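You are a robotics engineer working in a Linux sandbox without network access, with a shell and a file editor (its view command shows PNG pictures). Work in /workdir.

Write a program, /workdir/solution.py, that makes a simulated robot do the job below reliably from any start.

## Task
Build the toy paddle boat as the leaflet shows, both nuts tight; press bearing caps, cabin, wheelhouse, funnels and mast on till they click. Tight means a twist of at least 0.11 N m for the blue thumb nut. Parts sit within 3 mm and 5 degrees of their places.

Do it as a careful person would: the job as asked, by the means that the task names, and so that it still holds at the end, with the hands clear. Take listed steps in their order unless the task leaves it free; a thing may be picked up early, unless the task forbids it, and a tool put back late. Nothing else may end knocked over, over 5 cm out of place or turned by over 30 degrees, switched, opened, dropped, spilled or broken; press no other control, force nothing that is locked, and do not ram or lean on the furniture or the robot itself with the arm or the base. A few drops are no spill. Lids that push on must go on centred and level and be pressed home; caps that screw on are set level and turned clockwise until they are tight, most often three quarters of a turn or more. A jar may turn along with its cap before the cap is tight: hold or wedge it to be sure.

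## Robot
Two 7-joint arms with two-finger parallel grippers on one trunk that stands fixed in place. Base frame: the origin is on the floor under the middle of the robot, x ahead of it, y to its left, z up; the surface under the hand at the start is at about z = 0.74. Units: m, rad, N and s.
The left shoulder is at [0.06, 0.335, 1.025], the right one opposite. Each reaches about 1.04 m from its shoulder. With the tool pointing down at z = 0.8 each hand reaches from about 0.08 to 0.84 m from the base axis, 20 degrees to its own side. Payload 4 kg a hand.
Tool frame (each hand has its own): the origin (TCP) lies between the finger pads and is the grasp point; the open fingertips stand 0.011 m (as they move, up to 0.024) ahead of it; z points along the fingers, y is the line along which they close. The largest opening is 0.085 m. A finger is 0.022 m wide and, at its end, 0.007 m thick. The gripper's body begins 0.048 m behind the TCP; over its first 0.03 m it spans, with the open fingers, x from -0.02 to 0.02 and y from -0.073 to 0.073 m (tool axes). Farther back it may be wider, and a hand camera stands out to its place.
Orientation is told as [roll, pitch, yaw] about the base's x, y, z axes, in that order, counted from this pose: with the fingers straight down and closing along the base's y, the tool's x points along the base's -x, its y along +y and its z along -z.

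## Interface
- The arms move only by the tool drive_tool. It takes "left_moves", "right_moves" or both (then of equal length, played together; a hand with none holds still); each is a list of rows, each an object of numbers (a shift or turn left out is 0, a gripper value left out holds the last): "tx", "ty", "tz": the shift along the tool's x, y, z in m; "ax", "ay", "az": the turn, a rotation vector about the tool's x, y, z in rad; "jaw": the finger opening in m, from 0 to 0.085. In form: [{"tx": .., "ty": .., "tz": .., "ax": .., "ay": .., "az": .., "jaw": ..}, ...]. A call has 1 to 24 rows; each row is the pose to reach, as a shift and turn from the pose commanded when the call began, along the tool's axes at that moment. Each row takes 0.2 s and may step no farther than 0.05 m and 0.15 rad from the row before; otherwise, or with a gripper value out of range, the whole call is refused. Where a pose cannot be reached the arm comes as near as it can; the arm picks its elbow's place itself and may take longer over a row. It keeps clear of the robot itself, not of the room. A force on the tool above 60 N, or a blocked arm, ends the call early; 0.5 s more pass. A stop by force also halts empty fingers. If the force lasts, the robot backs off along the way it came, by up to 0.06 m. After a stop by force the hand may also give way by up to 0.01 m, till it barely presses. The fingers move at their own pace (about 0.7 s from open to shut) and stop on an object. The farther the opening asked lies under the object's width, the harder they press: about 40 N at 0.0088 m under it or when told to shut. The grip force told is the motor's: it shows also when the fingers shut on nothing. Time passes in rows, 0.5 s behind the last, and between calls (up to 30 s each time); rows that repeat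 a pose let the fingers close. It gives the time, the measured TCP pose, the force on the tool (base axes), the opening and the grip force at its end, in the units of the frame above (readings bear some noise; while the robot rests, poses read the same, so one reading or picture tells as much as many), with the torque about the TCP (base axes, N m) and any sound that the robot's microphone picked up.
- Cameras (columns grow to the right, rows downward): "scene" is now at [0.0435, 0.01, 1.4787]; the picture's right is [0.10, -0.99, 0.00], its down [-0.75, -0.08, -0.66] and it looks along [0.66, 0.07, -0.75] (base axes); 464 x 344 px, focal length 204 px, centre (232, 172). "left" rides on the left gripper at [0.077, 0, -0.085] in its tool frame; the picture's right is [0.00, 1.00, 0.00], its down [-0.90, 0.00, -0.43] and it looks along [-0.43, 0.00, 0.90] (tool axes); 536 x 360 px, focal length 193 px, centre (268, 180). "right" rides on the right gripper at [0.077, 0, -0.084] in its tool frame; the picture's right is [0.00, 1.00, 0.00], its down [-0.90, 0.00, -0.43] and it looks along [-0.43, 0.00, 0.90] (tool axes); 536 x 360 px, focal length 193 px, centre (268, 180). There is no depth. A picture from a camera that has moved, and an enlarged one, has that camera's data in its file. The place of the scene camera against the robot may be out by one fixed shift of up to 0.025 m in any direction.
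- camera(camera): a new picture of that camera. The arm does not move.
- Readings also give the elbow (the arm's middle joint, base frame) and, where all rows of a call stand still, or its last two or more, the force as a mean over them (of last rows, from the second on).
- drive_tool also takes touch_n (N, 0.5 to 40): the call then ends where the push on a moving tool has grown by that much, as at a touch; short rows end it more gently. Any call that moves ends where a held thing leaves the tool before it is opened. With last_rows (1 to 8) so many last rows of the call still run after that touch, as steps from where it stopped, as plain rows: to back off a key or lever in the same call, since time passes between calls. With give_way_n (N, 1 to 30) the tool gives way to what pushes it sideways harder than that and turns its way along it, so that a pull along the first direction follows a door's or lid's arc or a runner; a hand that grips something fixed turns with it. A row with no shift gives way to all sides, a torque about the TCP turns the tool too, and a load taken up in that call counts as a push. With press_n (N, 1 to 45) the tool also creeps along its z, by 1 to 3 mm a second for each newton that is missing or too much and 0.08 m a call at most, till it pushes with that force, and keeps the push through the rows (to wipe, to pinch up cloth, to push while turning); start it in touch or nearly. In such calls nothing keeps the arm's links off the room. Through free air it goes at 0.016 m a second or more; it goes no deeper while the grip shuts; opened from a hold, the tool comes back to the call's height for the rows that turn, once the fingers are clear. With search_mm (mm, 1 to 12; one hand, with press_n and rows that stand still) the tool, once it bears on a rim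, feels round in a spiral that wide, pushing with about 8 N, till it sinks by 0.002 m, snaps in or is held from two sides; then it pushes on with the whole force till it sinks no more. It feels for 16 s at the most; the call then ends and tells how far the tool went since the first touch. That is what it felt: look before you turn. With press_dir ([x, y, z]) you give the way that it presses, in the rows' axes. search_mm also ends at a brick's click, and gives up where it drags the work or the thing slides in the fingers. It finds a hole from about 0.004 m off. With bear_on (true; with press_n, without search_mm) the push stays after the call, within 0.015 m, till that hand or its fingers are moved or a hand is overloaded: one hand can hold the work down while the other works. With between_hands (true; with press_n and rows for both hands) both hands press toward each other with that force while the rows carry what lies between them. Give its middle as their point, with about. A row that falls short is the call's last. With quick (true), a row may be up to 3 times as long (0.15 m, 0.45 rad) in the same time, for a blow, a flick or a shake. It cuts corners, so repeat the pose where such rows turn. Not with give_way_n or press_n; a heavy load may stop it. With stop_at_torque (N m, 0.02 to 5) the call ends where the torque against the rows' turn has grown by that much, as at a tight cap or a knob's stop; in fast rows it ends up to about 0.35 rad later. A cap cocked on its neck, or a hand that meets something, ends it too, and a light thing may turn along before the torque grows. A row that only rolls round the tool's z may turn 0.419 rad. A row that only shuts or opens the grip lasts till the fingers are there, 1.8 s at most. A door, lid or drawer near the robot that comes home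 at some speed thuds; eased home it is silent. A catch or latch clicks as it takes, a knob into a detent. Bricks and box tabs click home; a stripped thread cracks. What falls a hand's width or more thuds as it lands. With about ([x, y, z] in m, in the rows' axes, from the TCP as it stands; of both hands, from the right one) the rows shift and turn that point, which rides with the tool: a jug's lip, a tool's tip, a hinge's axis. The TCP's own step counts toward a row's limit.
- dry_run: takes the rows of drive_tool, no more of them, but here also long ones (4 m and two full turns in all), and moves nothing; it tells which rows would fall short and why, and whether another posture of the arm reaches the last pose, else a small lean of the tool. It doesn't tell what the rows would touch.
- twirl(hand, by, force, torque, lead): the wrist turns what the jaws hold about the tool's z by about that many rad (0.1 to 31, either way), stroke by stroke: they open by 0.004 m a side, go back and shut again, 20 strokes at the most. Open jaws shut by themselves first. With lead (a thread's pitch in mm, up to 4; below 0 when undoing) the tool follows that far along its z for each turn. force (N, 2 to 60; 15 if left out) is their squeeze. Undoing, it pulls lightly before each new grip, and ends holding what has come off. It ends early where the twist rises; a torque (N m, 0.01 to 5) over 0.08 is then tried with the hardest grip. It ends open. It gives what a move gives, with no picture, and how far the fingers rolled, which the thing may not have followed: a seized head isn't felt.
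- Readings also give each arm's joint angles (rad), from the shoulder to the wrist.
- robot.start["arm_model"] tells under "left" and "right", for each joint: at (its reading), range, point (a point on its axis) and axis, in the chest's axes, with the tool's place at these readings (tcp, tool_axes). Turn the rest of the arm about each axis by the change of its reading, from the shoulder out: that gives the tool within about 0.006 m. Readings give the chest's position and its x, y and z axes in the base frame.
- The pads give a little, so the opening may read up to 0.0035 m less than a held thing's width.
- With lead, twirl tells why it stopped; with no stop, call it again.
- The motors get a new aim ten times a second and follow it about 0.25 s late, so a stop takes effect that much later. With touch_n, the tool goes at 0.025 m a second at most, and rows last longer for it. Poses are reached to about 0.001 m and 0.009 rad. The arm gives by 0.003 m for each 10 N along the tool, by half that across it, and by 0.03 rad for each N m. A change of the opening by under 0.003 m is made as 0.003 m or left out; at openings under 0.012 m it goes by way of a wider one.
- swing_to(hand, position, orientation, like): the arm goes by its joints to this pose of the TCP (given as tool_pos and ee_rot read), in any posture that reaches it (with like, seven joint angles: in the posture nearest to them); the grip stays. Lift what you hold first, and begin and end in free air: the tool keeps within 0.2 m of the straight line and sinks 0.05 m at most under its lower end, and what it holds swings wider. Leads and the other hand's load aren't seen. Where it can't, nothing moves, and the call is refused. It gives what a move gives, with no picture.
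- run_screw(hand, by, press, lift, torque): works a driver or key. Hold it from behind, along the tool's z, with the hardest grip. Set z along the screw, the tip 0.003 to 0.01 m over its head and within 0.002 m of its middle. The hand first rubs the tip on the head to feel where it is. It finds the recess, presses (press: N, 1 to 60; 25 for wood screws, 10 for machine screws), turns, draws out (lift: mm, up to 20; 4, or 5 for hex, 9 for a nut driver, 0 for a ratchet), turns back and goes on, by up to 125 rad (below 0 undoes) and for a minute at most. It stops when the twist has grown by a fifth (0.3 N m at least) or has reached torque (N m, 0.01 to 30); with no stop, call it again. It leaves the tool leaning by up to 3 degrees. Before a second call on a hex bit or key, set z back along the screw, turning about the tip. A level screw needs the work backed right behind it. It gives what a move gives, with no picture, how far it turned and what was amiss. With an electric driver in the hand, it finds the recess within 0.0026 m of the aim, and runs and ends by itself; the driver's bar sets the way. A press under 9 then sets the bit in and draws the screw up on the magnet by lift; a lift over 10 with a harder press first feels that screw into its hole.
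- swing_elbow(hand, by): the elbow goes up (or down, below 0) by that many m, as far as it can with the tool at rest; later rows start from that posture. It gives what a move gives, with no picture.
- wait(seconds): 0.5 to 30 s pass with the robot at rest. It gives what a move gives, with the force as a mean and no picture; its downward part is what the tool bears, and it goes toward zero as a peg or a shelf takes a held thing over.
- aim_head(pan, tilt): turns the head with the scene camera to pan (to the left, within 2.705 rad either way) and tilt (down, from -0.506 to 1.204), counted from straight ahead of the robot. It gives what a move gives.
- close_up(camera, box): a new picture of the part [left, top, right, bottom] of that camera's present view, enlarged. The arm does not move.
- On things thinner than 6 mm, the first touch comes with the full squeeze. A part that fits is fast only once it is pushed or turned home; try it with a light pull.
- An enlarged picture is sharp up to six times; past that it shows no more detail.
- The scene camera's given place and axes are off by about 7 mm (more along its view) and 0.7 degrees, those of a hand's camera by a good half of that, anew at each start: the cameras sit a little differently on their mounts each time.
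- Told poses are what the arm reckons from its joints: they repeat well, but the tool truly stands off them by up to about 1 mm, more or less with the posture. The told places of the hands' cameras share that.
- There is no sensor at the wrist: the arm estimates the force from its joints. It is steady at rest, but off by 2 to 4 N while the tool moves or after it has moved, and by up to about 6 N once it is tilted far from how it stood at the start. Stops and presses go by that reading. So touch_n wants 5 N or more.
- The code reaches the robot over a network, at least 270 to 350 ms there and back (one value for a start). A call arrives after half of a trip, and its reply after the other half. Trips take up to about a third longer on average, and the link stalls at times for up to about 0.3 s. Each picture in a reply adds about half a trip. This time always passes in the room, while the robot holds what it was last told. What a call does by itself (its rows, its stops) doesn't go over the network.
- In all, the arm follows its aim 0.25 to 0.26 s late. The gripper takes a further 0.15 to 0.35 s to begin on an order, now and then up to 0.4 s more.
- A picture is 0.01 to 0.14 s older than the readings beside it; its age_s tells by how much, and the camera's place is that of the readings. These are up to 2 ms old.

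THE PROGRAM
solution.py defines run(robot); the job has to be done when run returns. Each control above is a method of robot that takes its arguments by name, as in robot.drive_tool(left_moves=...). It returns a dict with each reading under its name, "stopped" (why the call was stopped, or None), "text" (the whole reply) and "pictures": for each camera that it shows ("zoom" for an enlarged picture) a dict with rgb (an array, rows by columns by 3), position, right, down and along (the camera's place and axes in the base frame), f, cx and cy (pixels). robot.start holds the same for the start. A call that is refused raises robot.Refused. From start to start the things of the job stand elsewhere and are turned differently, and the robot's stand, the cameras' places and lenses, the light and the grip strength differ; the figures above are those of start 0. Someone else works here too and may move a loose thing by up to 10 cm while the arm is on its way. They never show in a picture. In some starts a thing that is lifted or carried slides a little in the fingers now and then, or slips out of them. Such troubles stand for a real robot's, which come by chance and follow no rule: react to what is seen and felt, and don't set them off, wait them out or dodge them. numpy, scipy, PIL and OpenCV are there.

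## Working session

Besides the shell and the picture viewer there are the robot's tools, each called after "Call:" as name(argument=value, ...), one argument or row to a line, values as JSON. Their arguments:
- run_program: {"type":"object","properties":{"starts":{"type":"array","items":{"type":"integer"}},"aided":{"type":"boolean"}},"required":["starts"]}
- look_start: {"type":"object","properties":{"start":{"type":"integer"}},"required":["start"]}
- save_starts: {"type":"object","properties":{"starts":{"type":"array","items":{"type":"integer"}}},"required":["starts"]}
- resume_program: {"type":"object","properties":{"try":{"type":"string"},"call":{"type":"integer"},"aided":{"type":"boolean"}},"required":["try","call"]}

Start 0 reads:
time_s: 0.0
left_tool_pos: [0.5175, 0.1674, 0.9873]
left_ee_rot: [-0.002, -0.003, 0.0]
left_contact_force: [0.0, 0.0, 0.0]
left_torque: [0.0, 0.0, 0.0]
left_width: 0.0851
left_grasp_force: 0.1
left_joint angles: [-0.086, 0.564, -0.71, 1.428, 0.372, 1.283, 2.491]
left_elbow: [0.28, 0.356, 1.3832]
right_tool_pos: [0.5173, -0.1672, 1.0255]
right_ee_rot: [0.0, 0.0, 0.0]
right_contact_force: [0.0, 0.0, 0.0]
right_torque: [0.0, 0.0, 0.0]
right_width: 0.0851
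right_grasp_force: 0.1
right_joint angles: [-0.122, 0.559, -0.801, 1.339, 0.396, 1.407, 2.477]
right_elbow: [0.2769, -0.364, 1.3841]
chest position: [-0.0, 0.0002, 1.0248]
chest axes: [[1.0, 0.0, 0.0], [0.0, 1.0, 0.0], [0.0, 0.0, 1.0]]
head pan, tilt: [0.099, 0.85]
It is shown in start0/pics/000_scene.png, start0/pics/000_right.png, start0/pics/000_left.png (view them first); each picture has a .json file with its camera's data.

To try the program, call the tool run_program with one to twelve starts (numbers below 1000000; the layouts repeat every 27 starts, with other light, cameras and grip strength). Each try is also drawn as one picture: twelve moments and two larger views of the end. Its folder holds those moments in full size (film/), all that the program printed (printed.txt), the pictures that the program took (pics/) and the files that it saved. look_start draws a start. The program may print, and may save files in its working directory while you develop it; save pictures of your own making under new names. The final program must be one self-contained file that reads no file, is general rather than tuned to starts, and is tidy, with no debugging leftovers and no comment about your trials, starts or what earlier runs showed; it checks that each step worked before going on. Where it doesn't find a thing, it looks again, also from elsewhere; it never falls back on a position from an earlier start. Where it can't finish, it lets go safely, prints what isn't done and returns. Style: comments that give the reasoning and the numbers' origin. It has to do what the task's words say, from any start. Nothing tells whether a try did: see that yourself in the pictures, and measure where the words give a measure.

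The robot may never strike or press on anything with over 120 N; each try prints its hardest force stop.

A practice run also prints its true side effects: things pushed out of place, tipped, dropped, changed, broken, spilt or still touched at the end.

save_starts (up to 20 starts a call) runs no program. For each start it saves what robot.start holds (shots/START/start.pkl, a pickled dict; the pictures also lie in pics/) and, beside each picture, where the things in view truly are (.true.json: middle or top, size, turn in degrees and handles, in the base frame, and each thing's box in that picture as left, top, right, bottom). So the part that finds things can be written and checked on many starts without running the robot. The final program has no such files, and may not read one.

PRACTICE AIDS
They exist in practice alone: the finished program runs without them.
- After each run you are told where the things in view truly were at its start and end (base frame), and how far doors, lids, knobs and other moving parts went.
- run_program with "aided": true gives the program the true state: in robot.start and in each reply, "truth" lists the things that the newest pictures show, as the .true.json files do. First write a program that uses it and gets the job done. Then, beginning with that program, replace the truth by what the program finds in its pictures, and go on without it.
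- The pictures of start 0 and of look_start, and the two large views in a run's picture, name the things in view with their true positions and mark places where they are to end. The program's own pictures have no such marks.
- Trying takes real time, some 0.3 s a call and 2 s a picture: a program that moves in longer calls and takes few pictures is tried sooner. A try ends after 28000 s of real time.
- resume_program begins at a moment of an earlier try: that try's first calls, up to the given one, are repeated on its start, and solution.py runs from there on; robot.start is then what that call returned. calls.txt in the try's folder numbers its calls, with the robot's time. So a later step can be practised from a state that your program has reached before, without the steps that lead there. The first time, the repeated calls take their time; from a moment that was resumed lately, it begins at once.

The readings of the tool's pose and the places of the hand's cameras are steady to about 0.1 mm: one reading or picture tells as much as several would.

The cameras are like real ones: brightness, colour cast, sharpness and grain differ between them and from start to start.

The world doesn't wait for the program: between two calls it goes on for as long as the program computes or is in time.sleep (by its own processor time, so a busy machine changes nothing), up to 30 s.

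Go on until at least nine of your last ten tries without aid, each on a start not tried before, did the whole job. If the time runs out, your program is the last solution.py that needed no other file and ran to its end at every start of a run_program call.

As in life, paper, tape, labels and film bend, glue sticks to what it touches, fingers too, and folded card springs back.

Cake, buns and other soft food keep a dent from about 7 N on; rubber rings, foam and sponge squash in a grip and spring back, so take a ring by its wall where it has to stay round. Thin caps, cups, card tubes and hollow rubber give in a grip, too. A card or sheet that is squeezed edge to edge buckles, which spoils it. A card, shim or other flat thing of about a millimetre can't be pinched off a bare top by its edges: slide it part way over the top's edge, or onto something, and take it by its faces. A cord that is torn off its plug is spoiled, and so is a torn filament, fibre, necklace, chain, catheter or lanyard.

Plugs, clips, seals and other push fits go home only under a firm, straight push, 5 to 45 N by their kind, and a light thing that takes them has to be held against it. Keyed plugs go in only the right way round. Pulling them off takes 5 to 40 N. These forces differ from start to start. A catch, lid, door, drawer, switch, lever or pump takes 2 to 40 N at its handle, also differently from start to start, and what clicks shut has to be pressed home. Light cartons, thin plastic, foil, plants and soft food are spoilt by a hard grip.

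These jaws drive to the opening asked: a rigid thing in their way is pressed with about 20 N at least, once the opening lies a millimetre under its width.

```bash
cd /workdir; ls -laR . | head -50; cat start0/pics/*.json; nproc; free -g; python3 -c "import numpy, scipy, cv2, PIL; print(numpy.__version__, scipy.__version__, cv2.__version__, PIL.__version__)"; python3 --version; pip list 2>/dev/null
```

```text
.:
total 16
drwxr-xr-x  4 agent agent 4096 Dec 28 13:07 .
drwxr-xr-x 22 root  root  4096 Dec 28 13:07 ..
drwxr-xr-x  2 agent agent 4096 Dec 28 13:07 pics
drwxr-xr-x  3 agent agent 4096 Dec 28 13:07 start0

./pics:
total 8
drwxr-xr-x 2 agent agent 4096 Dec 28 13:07 .
drwxr-xr-x 4 agent agent 4096 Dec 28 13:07 ..

./start0:
total 12
drwxr-xr-x 3 agent agent 4096 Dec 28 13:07 .
drwxr-xr-x 4 agent agent 4096 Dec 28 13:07 ..
drwxr-xr-x 2 agent agent 4096 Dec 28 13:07 pics

./start0/pics:
total 868
drwxr-xr-x 2 agent agent   4096 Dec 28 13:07 .
drwxr-xr-x 3 agent agent   4096 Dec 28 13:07 ..
-rw-r--r-- 1 agent agent    196 Jan  1  1970 000_left.json
-rw-r--r-- 1 agent agent 280112 Jan  1  1970 000_left.png
-rw-r--r-- 1 agent agent    194 Jan  1  1970 000_right.json
-rw-r--r-- 1 agent agent 317491 Jan  1  1970 000_right.png
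-rw-r--r-- 1 agent agent    195 Jan  1  1970 000_scene.json
-rw-r--r-- 1 agent agent 263722 Jan  1  1970 000_scene.png
{"position": [0.4396, 0.1665, 1.0702], "right": [-0.0007, 1.0, -0.0009], "down": [0.9006, 0.0011, 0.4345], "along": [0.4345, -0.0006, -0.9006], "f": 193.4, "cx": 268.0, "cy": 180.0, "age_s": 0.03}{"position": [0.4397, -0.1668, 1.1104], "right": [-0.0008, 1.0, -0.0004], "down": [0.9021, 0.0009, 0.4315], "along": [0.4315, 0.0, -0.9021], "f": 193.4, "cx": 268.0, "cy": 180.0, "age_s": 0.024}{"position": [0.0435, 0.01, 1.4787], "right": [0.0999, -0.995, 0.0], "down": [-0.7479, -0.0751, -0.6595], "along": [0.6562, 0.0659, -0.7517], "f": 203.5, "cx": 232.0, "cy": 172.0, "age_s": 0.044}2
               total        used        free      shared  buff/cache   available
Mem:               3           0           3           0           0           3
Swap:              0           0           0
2.3.5 1.16.1 4.12.0 12.3.0
Python 3.13.15
```

View /workdir/start0/pics/000_scene.png

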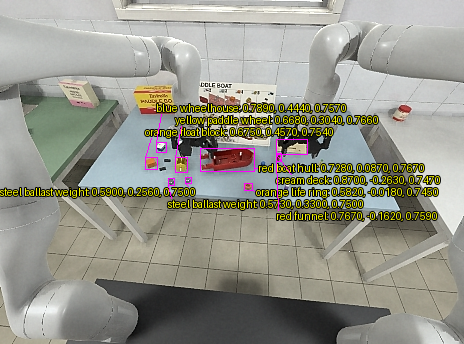

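View /workdir/start0/pics/000_right.png

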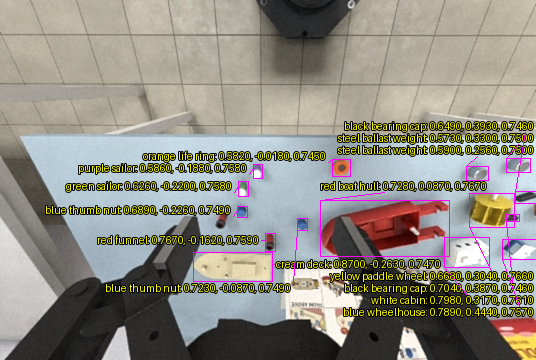

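View /workdir/start0/pics/000_left.png

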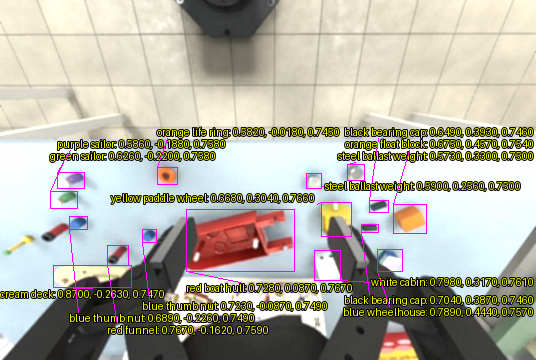

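Call:
save_starts(
  starts=[0,1,2,3,4,5,6,7,8,9,10,11,12,13,14,15,16,17,18,19],
)

```text
shots/0: start.pkl, pics/000_scene.true.json, pics/000_right.true.json, pics/000_left.true.json
shots/1: start.pkl, pics/000_scene.true.json, pics/000_right.true.json, pics/000_left.true.json
shots/2: start.pkl, pics/000_scene.true.json, pics/000_right.true.json, pics/000_left.true.json
shots/3: start.pkl, pics/000_scene.true.json, pics/000_right.true.json, pics/000_left.true.json
shots/4: start.pkl, pics/000_scene.true.json, pics/000_right.true.json, pics/000_left.true.json
shots/5: start.pkl, pics/000_scene.true.json, pics/000_right.true.json, pics/000_left.true.json
shots/6: start.pkl, pics/000_scene.true.json, pics/000_right.true.json, pics/000_left.true.json
shots/7: start.pkl, pics/000_scene.true.json, pics/000_right.true.json, pics/000_left.true.json
shots/8: start.pkl, pics/000_scene.true.json, pics/000_right.true.json, pics/000_left.true.json
shots/9: start.pkl, pics/000_scene.true.json, pics/000_right.true.json, pics/000_left.true.json
shots/10: start.pkl, pics/000_scene.true.json, pics/000_right.true.json, pics/000_left.true.json
shots/11: start.pkl, pics/000_scene.true.json, pics/000_right.true.json, pics/000_left.true.json
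shots/12: start.pkl, pics/000_scene.true.json, pics/000_right.true.json, pics/000_left.true.json
shots/13: start.pkl, pics/000_scene.true.json, pics/000_right.true.json, pics/000_left.true.json
shots/14: start.pkl, pics/000_scene.true.json, pics/000_right.true.json, pics/000_left.true.json
shots/15: start.pkl, pics/000_scene.true.json, pics/000_right.true.json, pics/000_left.true.json
shots/16: start.pkl, pics/000_scene.true.json, pics/000_right.true.json, pics/000_left.true.json
shots/17: start.pkl, pics/000_scene.true.json, pics/000_right.true.json, pics/000_left.true.json
shots/18: start.pkl, pics/000_scene.true.json, pics/000_right.true.json, pics/000_left.true.json
shots/19: start.pkl, pics/000_scene.true.json, pics/000_right.true.json, pics/000_left.true.json
```

```bash
cd /workdir; cat > solution.py <<'EOF'
def run(robot):
    print({k:(v if k not in('pictures',) else list(v)) for k,v in robot.start.items()})
    r=robot.close_up(camera="scene", box=[190,75,290,150])
    print(r['text'])
    r=robot.close_up(camera="scene", box=[198,78,245,113])
    r=robot.close_up(camera="scene", box=[238,78,285,113])
    r=robot.close_up(camera="scene", box=[198,105,245,140])
    r=robot.close_up(camera="scene", box=[238,105,285,140])
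    r=robot.close_up(camera="scene", box=[125,80,200,135])
    r=robot.close_up(camera="scene", box=[190,130,270,190])
EOF
```

```text
(no output)
```

Call:
run_program(
  starts=[0],
  aided=true,
)

```text
start 0: the program ran to its end; ended at 3 s after 7 calls; force stops 0; side effects: none; picture: runs/002_start0/film.png
truly, at the start (base frame, m): red boat hull middle [0.728, 0.087, 0.767], turned -74.0 degrees; steel ballast weight middle [0.59, 0.256, 0.75], turned -108.0 degrees; steel ballast weight middle [0.573, 0.33, 0.75], turned -107.0 degrees; orange float block middle [0.675, 0.457, 0.754], turned -58.0 degrees; yellow paddle wheel middle [0.668, 0.304, 0.766], turned -80.0 degrees; cream deck middle [0.87, -0.263, 0.747], turned -92.0 degrees; green sailor middle [0.626, -0.22, 0.758], turned -110.0 degrees; purple sailor middle [0.586, -0.188, 0.758], turned -70.0 degrees; orange life ring middle [0.582, -0.018, 0.745], turned -80.0 degrees; black bearing cap middle [0.649, 0.393, 0.746], turned -65.0 degrees; black bearing cap middle [0.704, 0.387, 0.746], turned -87.0 degrees; blue thumb nut middle [0.723, -0.087, 0.749], turned -63.0 degrees; blue thumb nut middle [0.689, -0.226, 0.749], turned -72.0 degrees; white cabin middle [0.798, 0.317, 0.761], turned -76.0 degrees; blue wheelhouse middle [0.789, 0.444, 0.757], turned -106.0 degrees; red funnel middle [0.767, -0.162, 0.759], turned -72.0 degrees
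truly, at the end (base frame, m): red boat hull middle [0.728, 0.087, 0.767], turned -74.0 degrees; steel ballast weight middle [0.59, 0.256, 0.75], turned -108.0 degrees; steel ballast weight middle [0.573, 0.33, 0.75], turned -107.0 degrees; orange float block middle [0.675, 0.457, 0.754], turned -58.0 degrees; yellow paddle wheel middle [0.668, 0.304, 0.766], turned -80.0 degrees; cream deck middle [0.87, -0.263, 0.747], turned -92.0 degrees; green sailor middle [0.626, -0.22, 0.758], turned -110.0 degrees; purple sailor middle [0.586, -0.188, 0.758], turned -70.0 degrees; orange life ring middle [0.582, -0.018, 0.745], turned -80.0 degrees; black bearing cap middle [0.649, 0.393, 0.746], turned -65.0 degrees; black bearing cap middle [0.704, 0.387, 0.746], turned -87.0 degrees; blue thumb nut middle [0.723, -0.087, 0.749], turned -63.0 degrees; blue thumb nut middle [0.689, -0.226, 0.749], turned -72.0 degrees; white cabin middle [0.798, 0.317, 0.761], turned -76.0 degrees; blue wheelhouse middle [0.789, 0.444, 0.757], turned -106.0 degrees; red funnel middle [0.767, -0.162, 0.759], turned -72.0 degrees
, 0.746], 'size': [0.03, 0.012, 0.012], 'yaw': -87.0, 'tilt': 0, 'foot_top_z': [0.74, 0.752]}, {'name': 'blue thumb nut', 'centre': [0.723, -0.087, 0.749], 'size': [0.021, 0.021, 0.018], 'yaw': -63.0, 'tilt': 0, 'foot_top_z': [0.74, 0.758]}, {'name': 'blue thumb nut', 'centre': [0.689, -0.226, 0.749], 'size': [0.021, 0.021, 0.018], 'yaw': -72.0, 'tilt': 0, 'foot_top_z': [0.74, 0.758]}, {'name': 'white cabin', 'centre': [0.798, 0.317, 0.761], 'size': [0.068, 0.052, 0.043], 'yaw': -76.0, 'tilt': 0, 'foot_top_z': [0.74, 0.783]}, {'name': 'blue wheelhouse', 'centre': [0.789, 0.444, 0.757], 'size': [0.032, 0.038, 0.035], 'yaw': -106.0, 'tilt': 0, 'foot_top_z': [0.74, 0.775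]}, {'name': 'red funnel', 'centre': [0.767, -0.162, 0.759], 'size': [0.02, 0.02, 0.038], 'yaw': -72.0, 'tilt': 0, 'foot_top_z': [0.74, 0.778]}], 'pictures': ['scene', 'right', 'left'], 'arm_model': {'left': {'at': [-0.08622, 0.56339, -0.70983, 1.4275, 0.37228, 1.28352, 2.49041], 'range': [[-3.05433, 3.05433], [-2.19911, 2.19911], [-3.05433, 3.05433], [0.03491, 2.53073], [-3.05433, 3.05433], [-2.04204, 2.04204], [-3.05433, 3.05433]], 'point': [[0.06, 0.33, -0.1284], [0.0595, 0.3354, 0.0], [0.1709, 0.3514, 0.1779], [0.2798, 0.3559, 0.358], [0.4359, 0.2296, 0.3018], [0.5167, 0.1679, 0.2721], [0.5172, 0.1676, 0.1046]], 'axis': [[0.0, 0.0, -1.0], [-0.086, 0.9963, 0.0], [0.532, 0.0459, 0.8455], [0.4837, 0.8031, -0.348], [0.7638, -0.5814, -0.2802], [0.606, 0.7955, 0.0013], [0.0033, -0.0009, -1.0]], 'slides': [False, False, False, False, False, False, False], 'tcp': [0.5176, 0.1675, -0.0374], 'tool_axes': [[-1.0, -0.0002, -0.0033], [-0.0002, 1.0, -0.0009], [0.0033, -0.0009, -1.0]]}, 'right': {'at': [-0.1213, 0.55885, -0.80111, 1.33797, 0.39636, 1.40639, 2.47592], 'range': [[-3.05433, 3.05433], [-2.19911, 2.19911], [-3.05433, 3.05433], [0.03491, 2.53073], [-3.05433, 3.05433], [-2.04204, 2.04204], [-3.05433, 3.05433]], 'point': [[0.06, -0.33, -0.1284], [0.0594, -0.3353, 0.0], [0.1693, -0.3552, 0.1784], [0.2767, -0.3638, 0.3592], [0.4351, -0.2319, 0.3276], [0.5172, -0.1672, 0.3102], [0.5171, -0.1671, 0.1428]], 'axis': [[0.0, 0.0, 1.0], [0.1211, 0.9926, 0.0], [-0.5263, 0.0642, -0.8479], [-0.5202, 0.7645, 0.3807], [-0.7759, -0.6093, 0.1634], [-0.6176, 0.7865, -0.0002], [-0.0003, 0.0, 1.0]], 'slides': [False, False, False, False, False, False, False], 'tcp': [0.5172, -0.1671, 0.0007], 'tool_axes': [[-1.0, 0.0, -0.0003], [0.0, 1.0, 0.0], [0.0003, 0.0, -1.0]]}}}
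4.59 times; it has an f, cx and cy of its own
```

```bash
cd /workdir; ls -R runs | head -60; cat runs/002_start0/calls.txt; cat shots/0/pics/000_scene.true.json; ls shots/0 shots/0/pics
```

```text
runs:
002_start0

runs/002_start0:
calls.txt
film
film.png
pics
printed.txt
solution.py

runs/002_start0/film:
00_0s.png
01_0s.png
02_0s.png
03_0s.png
04_0s.png
05_0s.png
06_3s.png
07_3s.png
08_3s.png
09_3s.png
10_3s.png
11_3s.png

runs/002_start0/pics:
000_left.json
000_left.png
000_right.json
000_right.png
000_scene.json
000_scene.png
001_zoom.json
001_zoom.png
002_zoom.json
002_zoom.png
003_zoom.json
003_zoom.png
004_zoom.json
004_zoom.png
005_zoom.json
005_zoom.png
006_zoom.json
006_zoom.png
007_zoom.json
007_zoom.png
1 0.2 s close_up
2 0.6 s close_up
3 1.0 s close_up
4 1.5 s close_up
5 1.9 s close_up
6 2.4 s close_up
7 2.8 s close_up
{"time_s": 0.0, "things": [{"name": "red boat hull", "centre": [0.728, 0.087, 0.767], "size": [0.264, 0.096, 0.054], "yaw": -74.0, "tilt": 0, "foot_top_z": [0.74, 0.794], "box": [200, 148, 254, 171]}, {"name": "steel ballast weight", "centre": [0.59, 0.256, 0.75], "size": [0.024, 0.024, 0.02], "yaw": -108.0, "tilt": 0, "foot_top_z": [0.74, 0.76], "box": [185, 177, 191, 183]}, {"name": "steel ballast weight", "centre": [0.573, 0.33, 0.75], "size": [0.024, 0.024, 0.02], "yaw": -107.0, "tilt": 0, "foot_top_z": [0.74, 0.76], "box": [168, 178, 174, 185]}, {"name": "orange float block", "centre": [0.675, 0.457, 0.754], "size": [0.042, 0.036, 0.028], "yaw": -58.0, "tilt": 0, "foot_top_z": [0.74, 0.768], "box": [145, 157, 157, 169]}, {"name": "yellow paddle wheel", "centre": [0.668, 0.304, 0.766], "size": [0.054, 0.08, 0.054], "yaw": -80.0, "tilt": 11, "foot_top_z": [0.735, 0.798], "box": [175, 157, 187, 172]}, {"name": "cream deck", "centre": [0.87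, -0.263, 0.747], "size": [0.209, 0.096, 0.015], "yaw": -92.0, "tilt": 0, "foot_top_z": [0.74, 0.755], "box": [276, 139, 307, 154]}, {"name": "green sailor", "centre": [0.626, -0.22, 0.758], "size": [0.018, 0.018, 0.036], "yaw": -110.0, "tilt": 0, "foot_top_z": [0.74, 0.776]}, {"name": "purple sailor", "centre": [0.586, -0.188, 0.758], "size": [0.018, 0.018, 0.036], "yaw": -70.0, "tilt": 0, "foot_top_z": [0.74, 0.776]}, {"name": "orange life ring", "centre": [0.582, -0.018, 0.745], "size": [0.033, 0.033, 0.01], "yaw": -80.0, "tilt": 0, "foot_top_z": [0.74, 0.75], "box": [244, 183, 252, 190]}, {"name": "black bearing cap", "centre": [0.649, 0.393, 0.746], "size": [0.03, 0.012, 0.012], "yaw": -65.0, "tilt": 0, "foot_top_z": [0.74, 0.752]}, {"name": "black bearing cap", "centre": [0.704, 0.387, 0.746], "size": [0.03, 0.012, 0.012], "yaw": -87.0, "tilt": 0, "foot_top_z": [0.74, 0.752]}, {"name": "blue thumb nut", "centre": [0.723, -0.087, 0.749], "size": [0.021, 0.021, 0.018], "yaw": -63.0, "tilt": 0, "foot_top_z": [0.74, 0.758]}, {"name": "blue thumb nut", "centre": [0.689, -0.226, 0.749], "size": [0.021, 0.021, 0.018], "yaw": -72.0, "tilt": 0, "foot_top_z": [0.74, 0.758]}, {"name": "white cabin", "centre": [0.798, 0.317, 0.761], "size": [0.068, 0.052, 0.043], "yaw": -76.0, "tilt": 0, "foot_top_z": [0.74, 0.783]}, {"name": "blue wheelhouse", "centre": [0.789, 0.444, 0.757], "size": [0.032, 0.038, 0.035], "yaw": -106.0, "tilt": 0, "foot_top_z": [0.74, 0.775], "box": [156, 142, 166, 152]}, {"name": "red funnel", "centre": [0.767, -0.162, 0.759], "size": [0.02, 0.02, 0.038], "yaw": -72.0, "tilt": 0, "foot_top_z": [0.74, 0.778], "box": [276, 153, 281, 161]}]}shots/0:
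pics
start.pkl

shots/0/pics:
000_left.json
000_left.png
000_left.true.json
000_right.json
000_right.png
000_right.true.json
000_scene.json
000_scene.png
000_scene.true.json
```

View /workdir/runs/002_start0/film.png

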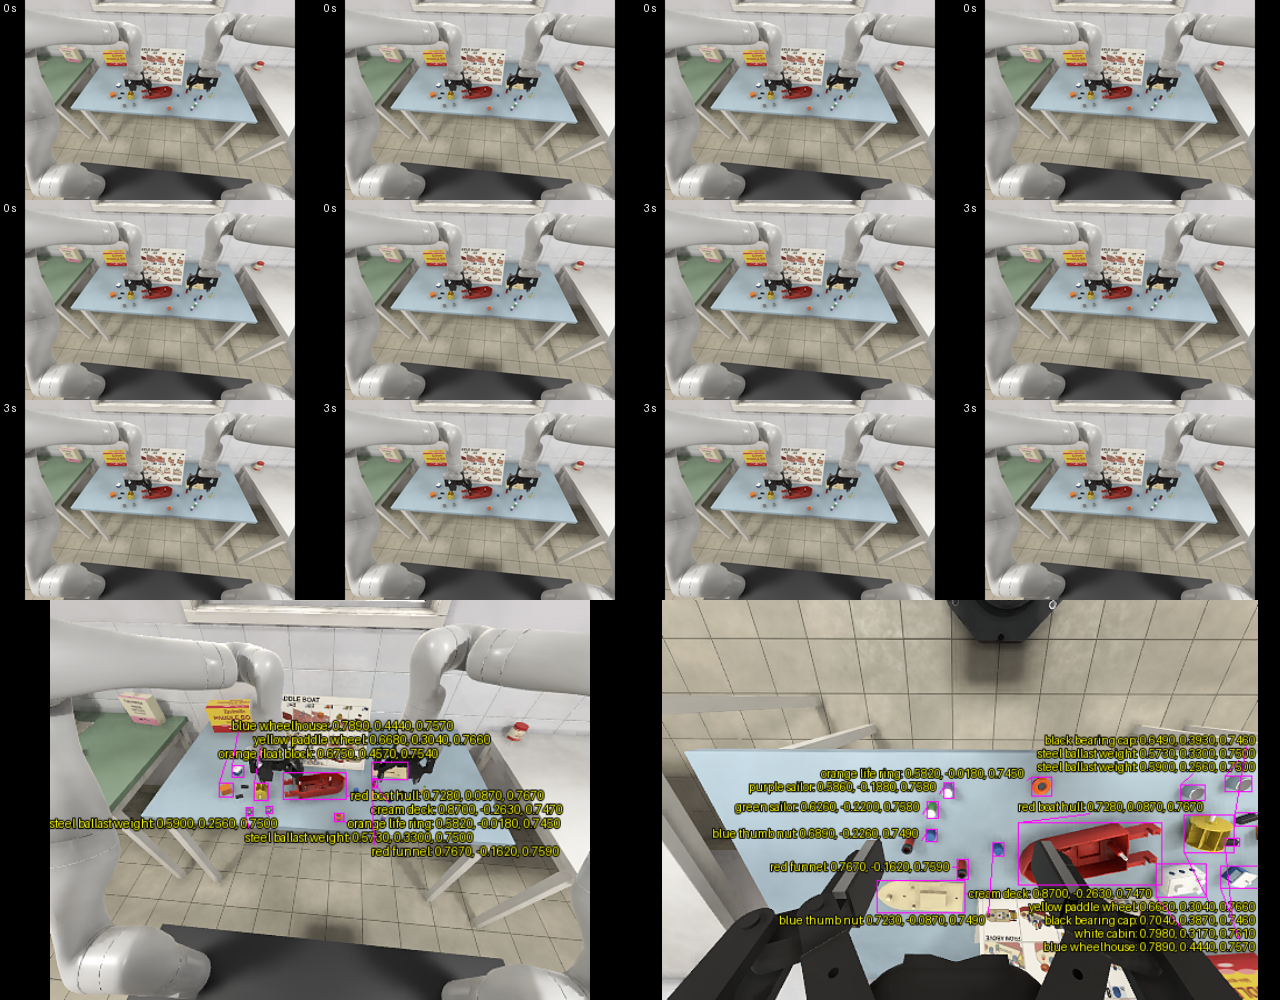

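View /workdir/runs/002_start0/pics/001_zoom.png

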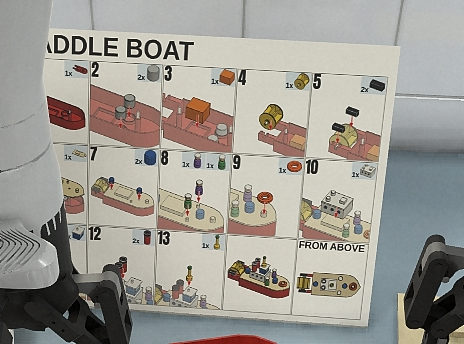

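```bash
cd /workdir; cat runs/002_start0/pics/00[127]_zoom.json; head -c 3000 runs/002_start0/printed.txt; python3 -c "
from PIL import Image
import glob
for f in sorted(glob.glob('runs/002_start0/pics/*.png')): print(f, Image.open(f).size)
for f in sorted(glob.glob('runs/002_start0/film/*.png'))[:1]: print(f, Image.open(f).size)"
```

```text
{"position": [0.0435, 0.01, 1.4787], "right": [0.0999, -0.995, 0.0], "down": [-0.7479, -0.0751, -0.6595], "along": [0.6562, 0.0659, -0.7517], "f": 933.5, "cx": 195.3, "cy": 444.9, "age_s": 0.015}{"position": [0.0435, 0.01, 1.4787], "right": [0.0999, -0.995, 0.0], "down": [-0.7479, -0.0751, -0.6595], "along": [0.6562, 0.0659, -0.7517], "f": 2000.4, "cx": 335.2, "cy": 923.9, "age_s": 0.047}{"position": [0.0435, 0.01, 1.4787], "right": [0.0999, -0.995, 0.0], "down": [-0.7479, -0.0751, -0.6595], "along": [0.6562, 0.0659, -0.7517], "f": 1166.9, "cx": 243.5, "cy": 240.8, "age_s": 0.023}{'stopped': None, 'text': 'time_s: 0.0\nleft_tool_pos: [0.5175, 0.1674, 0.9873]\nleft_ee_rot: [-0.002, -0.003, 0.0]\nleft_contact_force: [0.0, 0.0, 0.0]\nleft_torque: [0.0, 0.0, 0.0]\nleft_width: 0.0851\nleft_grasp_force: 0.1\nleft_joint angles: [-0.086, 0.564, -0.71, 1.428, 0.372, 1.283, 2.491]\nleft_elbow: [0.28, 0.356, 1.3832]\nright_tool_pos: [0.5173, -0.1672, 1.0255]\nright_ee_rot: [0.0, 0.0, 0.0]\nright_contact_force: [0.0, 0.0, 0.0]\nright_torque: [0.0, 0.0, 0.0]\nright_width: 0.0851\nright_grasp_force: 0.1\nright_joint angles: [-0.122, 0.559, -0.801, 1.339, 0.396, 1.407, 2.477]\nright_elbow: [0.2769, -0.364, 1.3841]\nchest position: [-0.0, 0.0002, 1.0248]\nchest axes: [[1.0, 0.0, 0.0], [0.0, 1.0, 0.0], [0.0, 0.0, 1.0]]\nhead pan, tilt: [0.099, 0.85]', 'time_s': 0.0, 'left_tool_pos': [0.5175, 0.1674, 0.9873], 'left_ee_rot': [-0.002, -0.003, 0.0], 'left_contact_force':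 [0.0, 0.0, 0.0], 'left_torque': [0.0, 0.0, 0.0], 'left_width': 0.0851, 'left_grasp_force': 0.1, 'left_joint angles': [-0.086, 0.564, -0.71, 1.428, 0.372, 1.283, 2.491], 'left_elbow': [0.28, 0.356, 1.3832], 'right_tool_pos': [0.5173, -0.1672, 1.0255], 'right_ee_rot': [0.0, 0.0, 0.0], 'right_contact_force': [0.0, 0.0, 0.0], 'right_torque': [0.0, 0.0, 0.0], 'right_width': 0.0851, 'right_grasp_force': 0.1, 'right_joint angles': [-0.122, 0.559, -0.801, 1.339, 0.396, 1.407, 2.477], 'right_elbow': [0.2769, -0.364, 1.3841], 'chest position': [-0.0, 0.0002, 1.0248], 'chest axes': [[1.0, 0.0, 0.0], [0.0, 1.0, 0.0], [0.0, 0.0, 1.0]], 'head pan, tilt': [0.099, 0.85], 'truth': [{'name': 'red boat hull', 'centre': [0.728, 0.087, 0.767], 'size': [0.264, 0.096, 0.054], 'yaw': -74.0, 'tilt': 0, 'foot_top_z': [0.74, 0.794]}, {'name': 'steel ballast weight', 'centre': [0.59, 0.256, 0.75], 'size': [0.024, 0.024, 0.02], 'yaw': -108.0, 'tilt': 0, 'foot_top_z': [0.74, 0.76]}, {'name': 'steel ballast weight', 'centre': [0.573, 0.33, 0.75], 'size': [0.024, 0.024, 0.02], 'yaw': -107.0, 'tilt': 0, 'foot_top_z': [0.74, 0.76]}, {'name': 'orange float block', 'centre': [0.675, 0.457, 0.754], 'size': [0.042, 0.036, 0.028], 'yaw': -58.0, 'tilt': 0, 'foot_top_z': [0.74, 0.768]}, {'name': 'yellow paddle wheel', 'centre': [0.668, 0.304, 0.766], 'size': [0.054, 0.08, 0.054], 'yaw': -80.0, 'tilt': 11, 'foot_top_z': [0.735, 0.798]}, {'name': 'cream deck', 'centre': [0.87, -0.263, 0.747], 'size': [0.209, 0.096, 0.015], 'yaw': -92.0, 'tilt': 0, 'foot_top_z': [0.74, 0.755]}, {'name': 'green sailor', 'centre': [0.626, -0.22, 0.758], 'size': [0.018, 0.018, 0.036], 'yaw': -110.0, 'tilt': 0, 'foot_top_z': [0.74, 0.776]}, {'name': 'purple sailor', 'centre': [0.586, -0.188, 0.758], 'size': [0.018, 0.018, 0.036], 'yaw':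 -70.0, 'tilt': 0, 'foot_top_z': [0.74, 0.776]}, {'name': 'orange life ring', 'centre': [0.582, -0.018, 0.745], 'size': [0.033, 0.033, 0.01], 'yaw': -80.0, 'tilt': 0, 'foot_top_z': [0.74, 0.75]}, {'name': 'black bearing cap', 'centre': [0.649, 0.393, 0.746], 'size': [0.03, 0.012, 0.012], 'yaw': -65.0, 'tilt'runs/002_start0/pics/000_left.png (536, 360)
runs/002_start0/pics/000_right.png (536, 360)
runs/002_start0/pics/000_scene.png (464, 344)
runs/002_start0/pics/001_zoom.png (464, 344)
runs/002_start0/pics/002_zoom.png (464, 344)
runs/002_start0/pics/003_zoom.png (464, 344)
runs/002_start0/pics/004_zoom.png (464, 344)
runs/002_start0/pics/005_zoom.png (464, 344)
runs/002_start0/pics/006_zoom.png (464, 344)
runs/002_start0/pics/007_zoom.png (464, 344)
runs/002_start0/film/00_0s.png (640, 400)
```

```bash
cd /workdir; cat > solution.py <<'EOF'
import numpy as np
def run(robot):
    r=robot.swing_to(hand="left", position=[0.45,0.45,1.0], orientation=[0,0,0])
    print(r['text'])
    r=robot.swing_to(hand="right", position=[0.45,-0.45,1.0], orientation=[0,0,0])
    r=robot.camera(camera="scene")
    r=robot.close_up(camera="scene", box=[160,60,310,170])
    r=robot.close_up(camera="scene", box=[180,70,290,150])
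    r=robot.swing_to(hand="right", position=[0.68,0.0,0.98], orientation=[0,-0.7,0])
    print(r['text'])
    r=robot.camera(camera="right")
    r=robot.close_up(camera="right", box=[134,60,402,240])
EOF
```

```text
(no output)
```

Call:
run_program(
  starts=[0,1,2,3],
  aided=true,
)

```text
start 0: the program ran to its end; ended at 14 s after 8 calls; force stops 0; side effects: none; picture: runs/003_start0/film.png
truly, at the start (base frame, m): red boat hull middle [0.728, 0.087, 0.767], turned -74.0 degrees; steel ballast weight middle [0.59, 0.256, 0.75], turned -108.0 degrees; steel ballast weight middle [0.573, 0.33, 0.75], turned -107.0 degrees; orange float block middle [0.675, 0.457, 0.754], turned -58.0 degrees; yellow paddle wheel middle [0.668, 0.304, 0.766], turned -80.0 degrees; cream deck middle [0.87, -0.263, 0.747], turned -92.0 degrees; green sailor middle [0.626, -0.22, 0.758], turned -110.0 degrees; purple sailor middle [0.586, -0.188, 0.758], turned -70.0 degrees; orange life ring middle [0.582, -0.018, 0.745], turned -80.0 degrees; black bearing cap middle [0.649, 0.393, 0.746], turned -65.0 degrees; black bearing cap middle [0.704, 0.387, 0.746], turned -87.0 degrees; blue thumb nut middle [0.723, -0.087, 0.749], turned -63.0 degrees; blue thumb nut middle [0.689, -0.226, 0.749], turned -72.0 degrees; white cabin middle [0.798, 0.317, 0.761], turned -76.0 degrees; blue wheelhouse middle [0.789, 0.444, 0.757], turned -106.0 degrees; red funnel middle [0.767, -0.162, 0.759], turned -72.0 degrees
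truly, at the end (base frame, m): red boat hull middle [0.728, 0.087, 0.767], turned -74.0 degrees; steel ballast weight middle [0.59, 0.256, 0.75], turned -108.0 degrees; steel ballast weight middle [0.573, 0.33, 0.75], turned -107.0 degrees; orange float block middle [0.675, 0.457, 0.754], turned -58.0 degrees; yellow paddle wheel middle [0.668, 0.304, 0.766], turned -80.0 degrees; cream deck middle [0.87, -0.263, 0.747], turned -92.0 degrees; green sailor middle [0.626, -0.22, 0.758], turned -110.0 degrees; purple sailor middle [0.586, -0.188, 0.758], turned -70.0 degrees; orange life ring middle [0.582, -0.018, 0.745], turned -80.0 degrees; black bearing cap middle [0.649, 0.393, 0.746], turned -65.0 degrees; black bearing cap middle [0.704, 0.387, 0.746], turned -87.0 degrees; blue thumb nut middle [0.723, -0.087, 0.749], turned -63.0 degrees; blue thumb nut middle [0.689, -0.226, 0.749], turned -72.0 degrees; white cabin middle [0.798, 0.317, 0.761], turned -76.0 degrees; blue wheelhouse middle [0.789, 0.444, 0.757], turned -106.0 degrees; red funnel middle [0.767, -0.162, 0.759], turned -72.0 degrees
time_s: 3.5
left_tool_pos: [0.4498, 0.4498, 1.0001]
left_ee_rot: [0.001, -0.002, -0.002]
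left_contact_force: [2.1, 0.9, -0.2]
left_torque: [-0.21, 0.32, 0.11]
left_width: 0.0851
left_grasp_force: 0.0
left_joint angles: [-1.124, 0.857, -1.642, 1.653, 0.857, 1.571, 2.588]
left_elbow: [0.1839, 0.619, 1.3048]
right_tool_pos: [0.5172, -0.1671, 1.0255]
right_ee_rot: [0.0, 0.0, 0.0]
right_contact_force: [0.1, -0.6, 0.1]
right_torque: [0.08, 0.09, -0.01]
right_width: 0.0851
right_grasp_force: 0.2
right_joint angles: [-0.12, 0.559, -0.801, 1.339, 0.396, 1.407, 2.477]
right_elbow: [0.2769, -0.364, 1.3841]
chest position: [-0.0, 0.0002, 1.0248]
chest axes: [[1.0, 0.0001, 0.0], [-0.0001, 1.0, 0.0], [0.0, 0.0, 1.0]]
head pan, tilt: [0.099, 0.85]
time_s: 13.0
left_tool_pos: [0.45, 0.45, 1.0]
left_ee_rot: [0.001, 0.0, -0.002]
left_contact_force: [1.0, 1.2, 0.6]
left_torque: [-0.23, 0.34, 0.07]
left_width: 0.0851
left_grasp_force: 0.1
left_joint angles: [-1.124, 0.857, -1.641, 1.653, 0.857, 1.571, 2.588]
left_elbow: [0.185, 0.6181, 1.3052]
right_tool_pos: [0.6797, 0.0005, 0.9805]
right_ee_rot: [-0.005, -0.698, -0.002]
right_contact_force: [2.8, -3.3, 0.4]
right_torque: [0.6, 0.24, 0.2]
right_width: 0.0851
right_grasp_force: 0.0
right_joint angles: [0.358, 0.726, -0.564, 1.368, 1.159, 0.88, 1.756]
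right_elbow: [0.322, -0.239, 1.3419]
chest position: [-0.0, 0.0002, 1.0248]
chest axes: [[1.0, 0.0, 0.0], [0.0, 1.0, 0.0], [0.0, 0.0, 1.0]]
head pan, tilt: [0.099, 0.85]

start 1: the program ran to its end; ended at 14 s after 8 calls; force stops 0; side effects: none; picture: runs/003_start1/film.png
truly, at the start (base frame, m): red boat hull middle [0.71, 0.067, 0.767], turned -114.0 degrees; steel ballast weight middle [0.573, 0.233, 0.75], turned -85.0 degrees; steel ballast weight middle [0.579, 0.319, 0.75], turned -113.0 degrees; orange float block middle [0.631, 0.367, 0.754], turned -100.0 degrees; yellow paddle wheel middle [0.741, 0.287, 0.766], turned -103.0 degrees; cream deck middle [0.799, -0.234, 0.747], turned -101.0 degrees; green sailor middle [0.662, -0.143, 0.758], turned -84.0 degrees; purple sailor middle [0.701, -0.273, 0.758], turned -96.0 degrees; orange life ring middle [0.572, -0.03, 0.745], turned -68.0 degrees; black bearing cap middle [0.67, 0.272, 0.746], turned -102.0 degrees; blue thumb nut middle [0.704, -0.125, 0.749], turned -76.0 degrees; blue thumb nut middle [0.67, -0.184, 0.749], turned -115.0 degrees; white cabin middle [0.856, 0.288, 0.761], turned -97.0 degrees; blue wheelhouse middle [0.778, 0.395, 0.757], turned -101.0 degrees; red funnel middle [0.645, -0.28, 0.759], turned -86.0 degrees; red funnel middle [0.681, -0.328, 0.759], turned -88.0 degrees
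truly, at the end (base frame, m): red boat hull middle [0.71, 0.067, 0.767], turned -114.0 degrees; steel ballast weight middle [0.573, 0.233, 0.75], turned -85.0 degrees; steel ballast weight middle [0.579, 0.319, 0.75], turned -113.0 degrees; orange float block middle [0.631, 0.367, 0.754], turned -100.0 degrees; yellow paddle wheel middle [0.741, 0.287, 0.766], turned -103.0 degrees; cream deck middle [0.799, -0.234, 0.747], turned -101.0 degrees; green sailor middle [0.662, -0.143, 0.758], turned -84.0 degrees; purple sailor middle [0.701, -0.273, 0.758], turned -96.0 degrees; orange life ring middle [0.572, -0.03, 0.745], turned -68.0 degrees; black bearing cap middle [0.67, 0.272, 0.746], turned -102.0 degrees; blue thumb nut middle [0.704, -0.125, 0.749], turned -76.0 degrees; blue thumb nut middle [0.67, -0.184, 0.749], turned -115.0 degrees; white cabin middle [0.856, 0.288, 0.761], turned -97.0 degrees; blue wheelhouse middle [0.778, 0.395, 0.757], turned -101.0 degrees; red funnel middle [0.645, -0.28, 0.759], turned -86.0 degrees; red funnel middle [0.681, -0.328, 0.759], turned -88.0 degrees
time_s: 3.3
left_tool_pos: [0.4497, 0.4497, 1.0002]
left_ee_rot: [0.002, -0.002, 0.0]
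left_contact_force: [0.3, -3.7, -3.4]
left_torque: [0.45, 0.13, 0.05]
left_width: 0.0852
left_grasp_force: 0.0
left_joint angles: [-1.124, 0.86, -1.646, 1.653, 0.86, 1.574, 2.585]
left_elbow: [0.1849, 0.6189, 1.304]
right_tool_pos: [0.4872, -0.2415, 1.0107]
right_ee_rot: [0.0, -0.002, 0.0]
right_contact_force: [-1.1, -0.6, 1.6]
right_torque: [0.1, -0.15, -0.01]
right_width: 0.0852
right_grasp_force: 0.1
right_joint angles: [-0.449, 0.527, -1.03, 1.543, 0.461, 1.332, 2.51]
right_elbow: [0.2431, -0.4271, 1.391]
chest position: [-0.0001, -0.0003, 1.0248]
chest axes: [[1.0, 0.0, 0.0], [0.0, 1.0, 0.0], [0.0, 0.0, 1.0]]
head pan, tilt: [0.058, 0.843]
time_s: 12.4
left_tool_pos: [0.45, 0.4498, 1.0002]
left_ee_rot: [0.002, 0.0, 0.0]
left_contact_force: [0.7, -0.6, -3.9]
left_torque: [-0.1, 0.19, -0.02]
left_width: 0.0852
left_grasp_force: 0.1
left_joint angles: [-1.122, 0.86, -1.644, 1.651, 0.86, 1.574, 2.585]
left_elbow: [0.185, 0.619, 1.3039]
right_tool_pos: [0.6801, -0.0001, 0.9795]
right_ee_rot: [-0.003, -0.698, 0.004]
right_contact_force: [-1.7, -2.8, 1.6]
right_torque: [0.65, 0.13, 0.46]
right_width: 0.0852
right_grasp_force: 0.0
right_joint angles: [0.356, 0.724, -0.559, 1.375, 1.159, 0.867, 1.758]
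right_elbow: [0.321, -0.2399, 1.342]
chest position: [-0.0001, -0.0003, 1.0248]
chest axes: [[1.0, 0.0, 0.0], [0.0, 1.0, 0.0], [0.0, 0.0, 1.0]]
head pan, tilt: [0.058, 0.843]

start 2: the program ran to its end; ended at 14 s after 8 calls; force stops 0; side effects: none; picture: runs/003_start2/film.png
truly, at the start (base frame, m): red boat hull middle [0.67, 0.065, 0.767], turned -103.0 degrees; steel ballast weight middle [0.592, 0.254, 0.75], turned -86.0 degrees; steel ballast weight middle [0.643, 0.347, 0.75], turned -86.0 degrees; orange float block middle [0.583, 0.412, 0.754], turned -80.0 degrees; yellow paddle wheel middle [0.676, 0.274, 0.766], turned -83.0 degrees; cream deck middle [0.799, -0.216, 0.747], turned -104.0 degrees; green sailor middle [0.567, -0.202, 0.758], turned -99.0 degrees; purple sailor middle [0.55, -0.276, 0.758], turned -98.0 degrees; orange life ring middle [0.582, -0.151, 0.745], turned -82.0 degrees; black bearing cap middle [0.663, 0.424, 0.746], turned -83.0 degrees; black bearing cap middle [0.713, 0.357, 0.746], turned -77.0 degrees; blue thumb nut middle [0.687, -0.139, 0.749], turned -72.0 degrees; blue thumb nut middle [0.698, -0.181, 0.749], turned -107.0 degrees; white cabin middle [0.796, 0.266, 0.761], turned -103.0 degrees; blue wheelhouse middle [0.836, 0.415, 0.757], turned -144.0 degrees; red funnel middle [0.647, -0.278, 0.759], turned -62.0 degrees
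truly, at the end (base frame, m): red boat hull middle [0.67, 0.065, 0.767], turned -103.0 degrees; steel ballast weight middle [0.592, 0.254, 0.75], turned -86.0 degrees; steel ballast weight middle [0.643, 0.347, 0.75], turned -86.0 degrees; orange float block middle [0.583, 0.412, 0.754], turned -80.0 degrees; yellow paddle wheel middle [0.676, 0.274, 0.766], turned -83.0 degrees; cream deck middle [0.799, -0.216, 0.747], turned -104.0 degrees; green sailor middle [0.567, -0.202, 0.758], turned -99.0 degrees; purple sailor middle [0.55, -0.276, 0.758], turned -98.0 degrees; orange life ring middle [0.582, -0.151, 0.745], turned -82.0 degrees; black bearing cap middle [0.663, 0.424, 0.746], turned -83.0 degrees; black bearing cap middle [0.713, 0.357, 0.746], turned -77.0 degrees; blue thumb nut middle [0.687, -0.139, 0.749], turned -72.0 degrees; blue thumb nut middle [0.698, -0.181, 0.749], turned -107.0 degrees; white cabin middle [0.796, 0.266, 0.761], turned -103.0 degrees; blue wheelhouse middle [0.836, 0.415, 0.757], turned -144.0 degrees; red funnel middle [0.647, -0.278, 0.759], turned -62.0 degrees
time_s: 3.4
left_tool_pos: [0.4498, 0.4495, 0.9999]
left_ee_rot: [0.0, 0.0, -0.003]
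left_contact_force: [-0.3, -0.7, 2.3]
left_torque: [0.03, 0.07, 0.23]
left_width: 0.0851
left_grasp_force: 0.1
left_joint angles: [-1.124, 0.86, -1.644, 1.653, 0.859, 1.573, 2.588]
left_elbow: [0.1848, 0.619, 1.3041]
right_tool_pos: [0.426, -0.1728, 1.0661]
right_ee_rot: [0.002, 0.0, 0.0]
right_contact_force: [0.1, -0.5, 0.1]
right_torque: [0.06, -0.01, 0.03]
right_width: 0.0851
right_grasp_force: 0.1
right_joint angles: [-0.194, 0.305, -0.806, 1.529, 0.222, 1.4, 2.513]
right_elbow: [0.179, -0.3609, 1.4271]
chest position: [-0.0001, 0.0, 1.0248]
chest axes: [[1.0, 0.0001, 0.0], [-0.0001, 1.0, 0.0], [0.0, 0.0, 1.0]]
head pan, tilt: [0.129, 0.862]
time_s: 13.1
left_tool_pos: [0.4498, 0.4503, 0.9997]
left_ee_rot: [0.0, 0.0, -0.003]
left_contact_force: [-0.9, 0.8, 2.1]
left_torque: [-0.12, 0.0, 0.18]
left_width: 0.0851
left_grasp_force: 0.0
left_joint angles: [-1.124, 0.86, -1.642, 1.651, 0.859, 1.574, 2.59]
left_elbow: [0.1848, 0.619, 1.3041]
right_tool_pos: [0.68, -0.0, 0.9798]
right_ee_rot: [0.002, -0.698, -0.002]
right_contact_force: [0.5, -1.8, 0.7]
right_torque: [0.23, 0.04, 0.14]
right_width: 0.0851
right_grasp_force: 0.1
right_joint angles: [0.358, 0.723, -0.555, 1.377, 1.154, 0.864, 1.756]
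right_elbow: [0.32, -0.24, 1.3429]
chest position: [-0.0001, 0.0, 1.0248]
chest axes: [[1.0, 0.0, 0.0], [0.0, 1.0, 0.0], [0.0, 0.0, 1.0]]
head pan, tilt: [0.129, 0.862]

start 3: the program ran to its end; ended at 14 s after 8 calls; force stops 0; side effects: none; picture: runs/003_start3/film.png
truly, at the start (base frame, m): red boat hull middle [0.699, 0.085, 0.767], turned -79.0 degrees; steel ballast weight middle [0.558, 0.145, 0.75], turned -74.0 degrees; steel ballast weight middle [0.596, 0.228, 0.75], turned -88.0 degrees; orange float block middle [0.576, 0.415, 0.754], turned -109.0 degrees; yellow paddle wheel middle [0.717, 0.287, 0.766], turned -86.0 degrees; cream deck middle [0.821, -0.189, 0.747], turned -96.0 degrees; green sailor middle [0.719, -0.24, 0.758], turned -126.0 degrees; purple sailor middle [0.636, -0.183, 0.758], turned -89.0 degrees; orange life ring middle [0.591, -0.101, 0.745], turned -124.0 degrees; black bearing cap middle [0.726, 0.357, 0.746], turned -68.0 degrees; blue thumb nut middle [0.714, -0.148, 0.749], turned -92.0 degrees; blue thumb nut middle [0.673, -0.145, 0.749], turned -93.0 degrees; white cabin middle [0.812, 0.315, 0.761], turned -108.0 degrees; red funnel middle [0.655, -0.223, 0.759], turned -88.0 degrees; red funnel middle [0.764, -0.343, 0.759], turned -53.0 degrees; yellow mast middle [0.568, -0.305, 0.763], turned -103.0 degrees
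truly, at the end (base frame, m): red boat hull middle [0.699, 0.085, 0.767], turned -79.0 degrees; steel ballast weight middle [0.558, 0.145, 0.75], turned -74.0 degrees; steel ballast weight middle [0.596, 0.228, 0.75], turned -88.0 degrees; orange float block middle [0.576, 0.415, 0.754], turned -109.0 degrees; yellow paddle wheel middle [0.717, 0.287, 0.766], turned -86.0 degrees; cream deck middle [0.821, -0.189, 0.747], turned -96.0 degrees; green sailor middle [0.719, -0.24, 0.758], turned -126.0 degrees; purple sailor middle [0.636, -0.183, 0.758], turned -89.0 degrees; orange life ring middle [0.591, -0.101, 0.745], turned -124.0 degrees; black bearing cap middle [0.726, 0.357, 0.746], turned -68.0 degrees; blue thumb nut middle [0.714, -0.148, 0.749], turned -92.0 degrees; blue thumb nut middle [0.673, -0.145, 0.749], turned -93.0 degrees; white cabin middle [0.812, 0.315, 0.761], turned -108.0 degrees; blue wheelhouse middle [0.751, 0.448, 0.757], turned -97.0 degrees; red funnel middle [0.655, -0.223, 0.759], turned -88.0 degrees; red funnel middle [0.764, -0.343, 0.759], turned -53.0 degrees
time_s: 3.6
left_tool_pos: [0.4499, 0.4498, 1.0001]
left_ee_rot: [0.0, -0.004, 0.0]
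left_contact_force: [-0.7, -3.3, -0.1]
left_torque: [0.66, -0.03, 0.07]
left_width: 0.0851
left_grasp_force: 0.2
left_joint angles: [-1.127, 0.862, -1.648, 1.655, 0.859, 1.571, 2.585]
left_elbow: [0.1839, 0.6202, 1.3039]
right_tool_pos: [0.5038, -0.206, 0.998]
right_ee_rot: [0.0, -0.002, 0.0]
right_contact_force: [0.1, -1.8, 2.0]
right_torque: [0.28, 0.0, 0.0]
right_width: 0.0851
right_grasp_force: 0.1
right_joint angles: [-0.267, 0.545, -0.874, 1.489, 0.426, 1.304, 2.494]
right_elbow: [0.264, -0.394, 1.387]
chest position: [-0.0, -0.0001, 1.0249]
chest axes: [[1.0, 0.0, 0.0], [0.0, 1.0, 0.0], [0.0, 0.0, 1.0]]
head pan, tilt: [0.019, 0.707]
time_s: 13.1
left_tool_pos: [0.4498, 0.4499, 1.0001]
left_ee_rot: [0.0, -0.002, 0.0]
left_contact_force: [-1.3, -3.3, 1.0]
left_torque: [0.61, -0.01, 0.01]
left_width: 0.0851
left_grasp_force: 0.1
left_joint angles: [-1.126, 0.86, -1.646, 1.653, 0.859, 1.571, 2.585]
left_elbow: [0.184, 0.6199, 1.3041]
right_tool_pos: [0.6798, 0.0006, 0.9803]
right_ee_rot: [-0.004, -0.7, 0.002]
right_contact_force: [-0.5, -0.8, 0.2]
right_torque: [0.12, -0.04, 0.31]
right_width: 0.0851
right_grasp_force: 0.1
right_joint angles: [0.358, 0.724, -0.557, 1.374, 1.157, 0.869, 1.758]
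right_elbow: [0.321, -0.2389, 1.3421]
chest position: [-0.0, -0.0001, 1.0249]
chest axes: [[1.0, 0.0, 0.0], [0.0, 1.0, 0.0], [0.0, 0.0, 1.0]]
head pan, tilt: [0.019, 0.707]
```

```bash
cd /workdir; ls runs/003_start0/pics; mkdir -p tools view; cat > tools/montage.py <<'EOF'
import sys
from PIL import Image
# usage: montage.py out cols scale files...
out=sys.argv[1]; cols=int(sys.argv[2]); sc=float(sys.argv[3]); fs=sys.argv[4:]
ims=[Image.open(f).convert('RGB') for f in fs]
ims=[i.resize((int(i.width*sc),int(i.height*sc)),Image.LANCZOS) for i in ims]
w=max(i.width for i in ims); h=max(i.height for i in ims)
rows=(len(ims)+cols-1)//cols
M=Image.new('RGB',(w*cols,h*rows))
for k,i in enumerate(ims): M.paste(i,((k%cols)*w,(k//cols)*h))
M.save(out)
EOF
python3 tools/montage.py view/a.png 2 1.3 runs/003_start0/pics/003_scene.png runs/003_start0/pics/004_zoom.png runs/003_start0/pics/007_right.png runs/003_start0/pics/008_zoom.png
```

```text
000_left.json
000_left.png
000_right.json
000_right.png
000_scene.json
000_scene.png
004_scene.json
004_scene.png
005_zoom.json
005_zoom.png
006_zoom.json
006_zoom.png
009_right.json
009_right.png
010_zoom.json
010_zoom.pngTraceback (most recent call last):
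  File "/workdir/tools/montage.py", line 5, in <module>
    ims=[Image.open(f).convert('RGB') for f in fs]
         ~~~~~~~~~~^^^
    fp = builtins.open(filename, "rb")
FileNotFoundError: [Errno 2] No such file or directory: 'runs/003_start0/pics/003_scene.png'
```

```bash
cd /workdir; python3 tools/montage.py view/a.png 2 1.3 runs/003_start0/pics/004_scene.png runs/003_start0/pics/005_zoom.png runs/003_start0/pics/009_right.png runs/003_start0/pics/010_zoom.png
```

```text
(no output)
```

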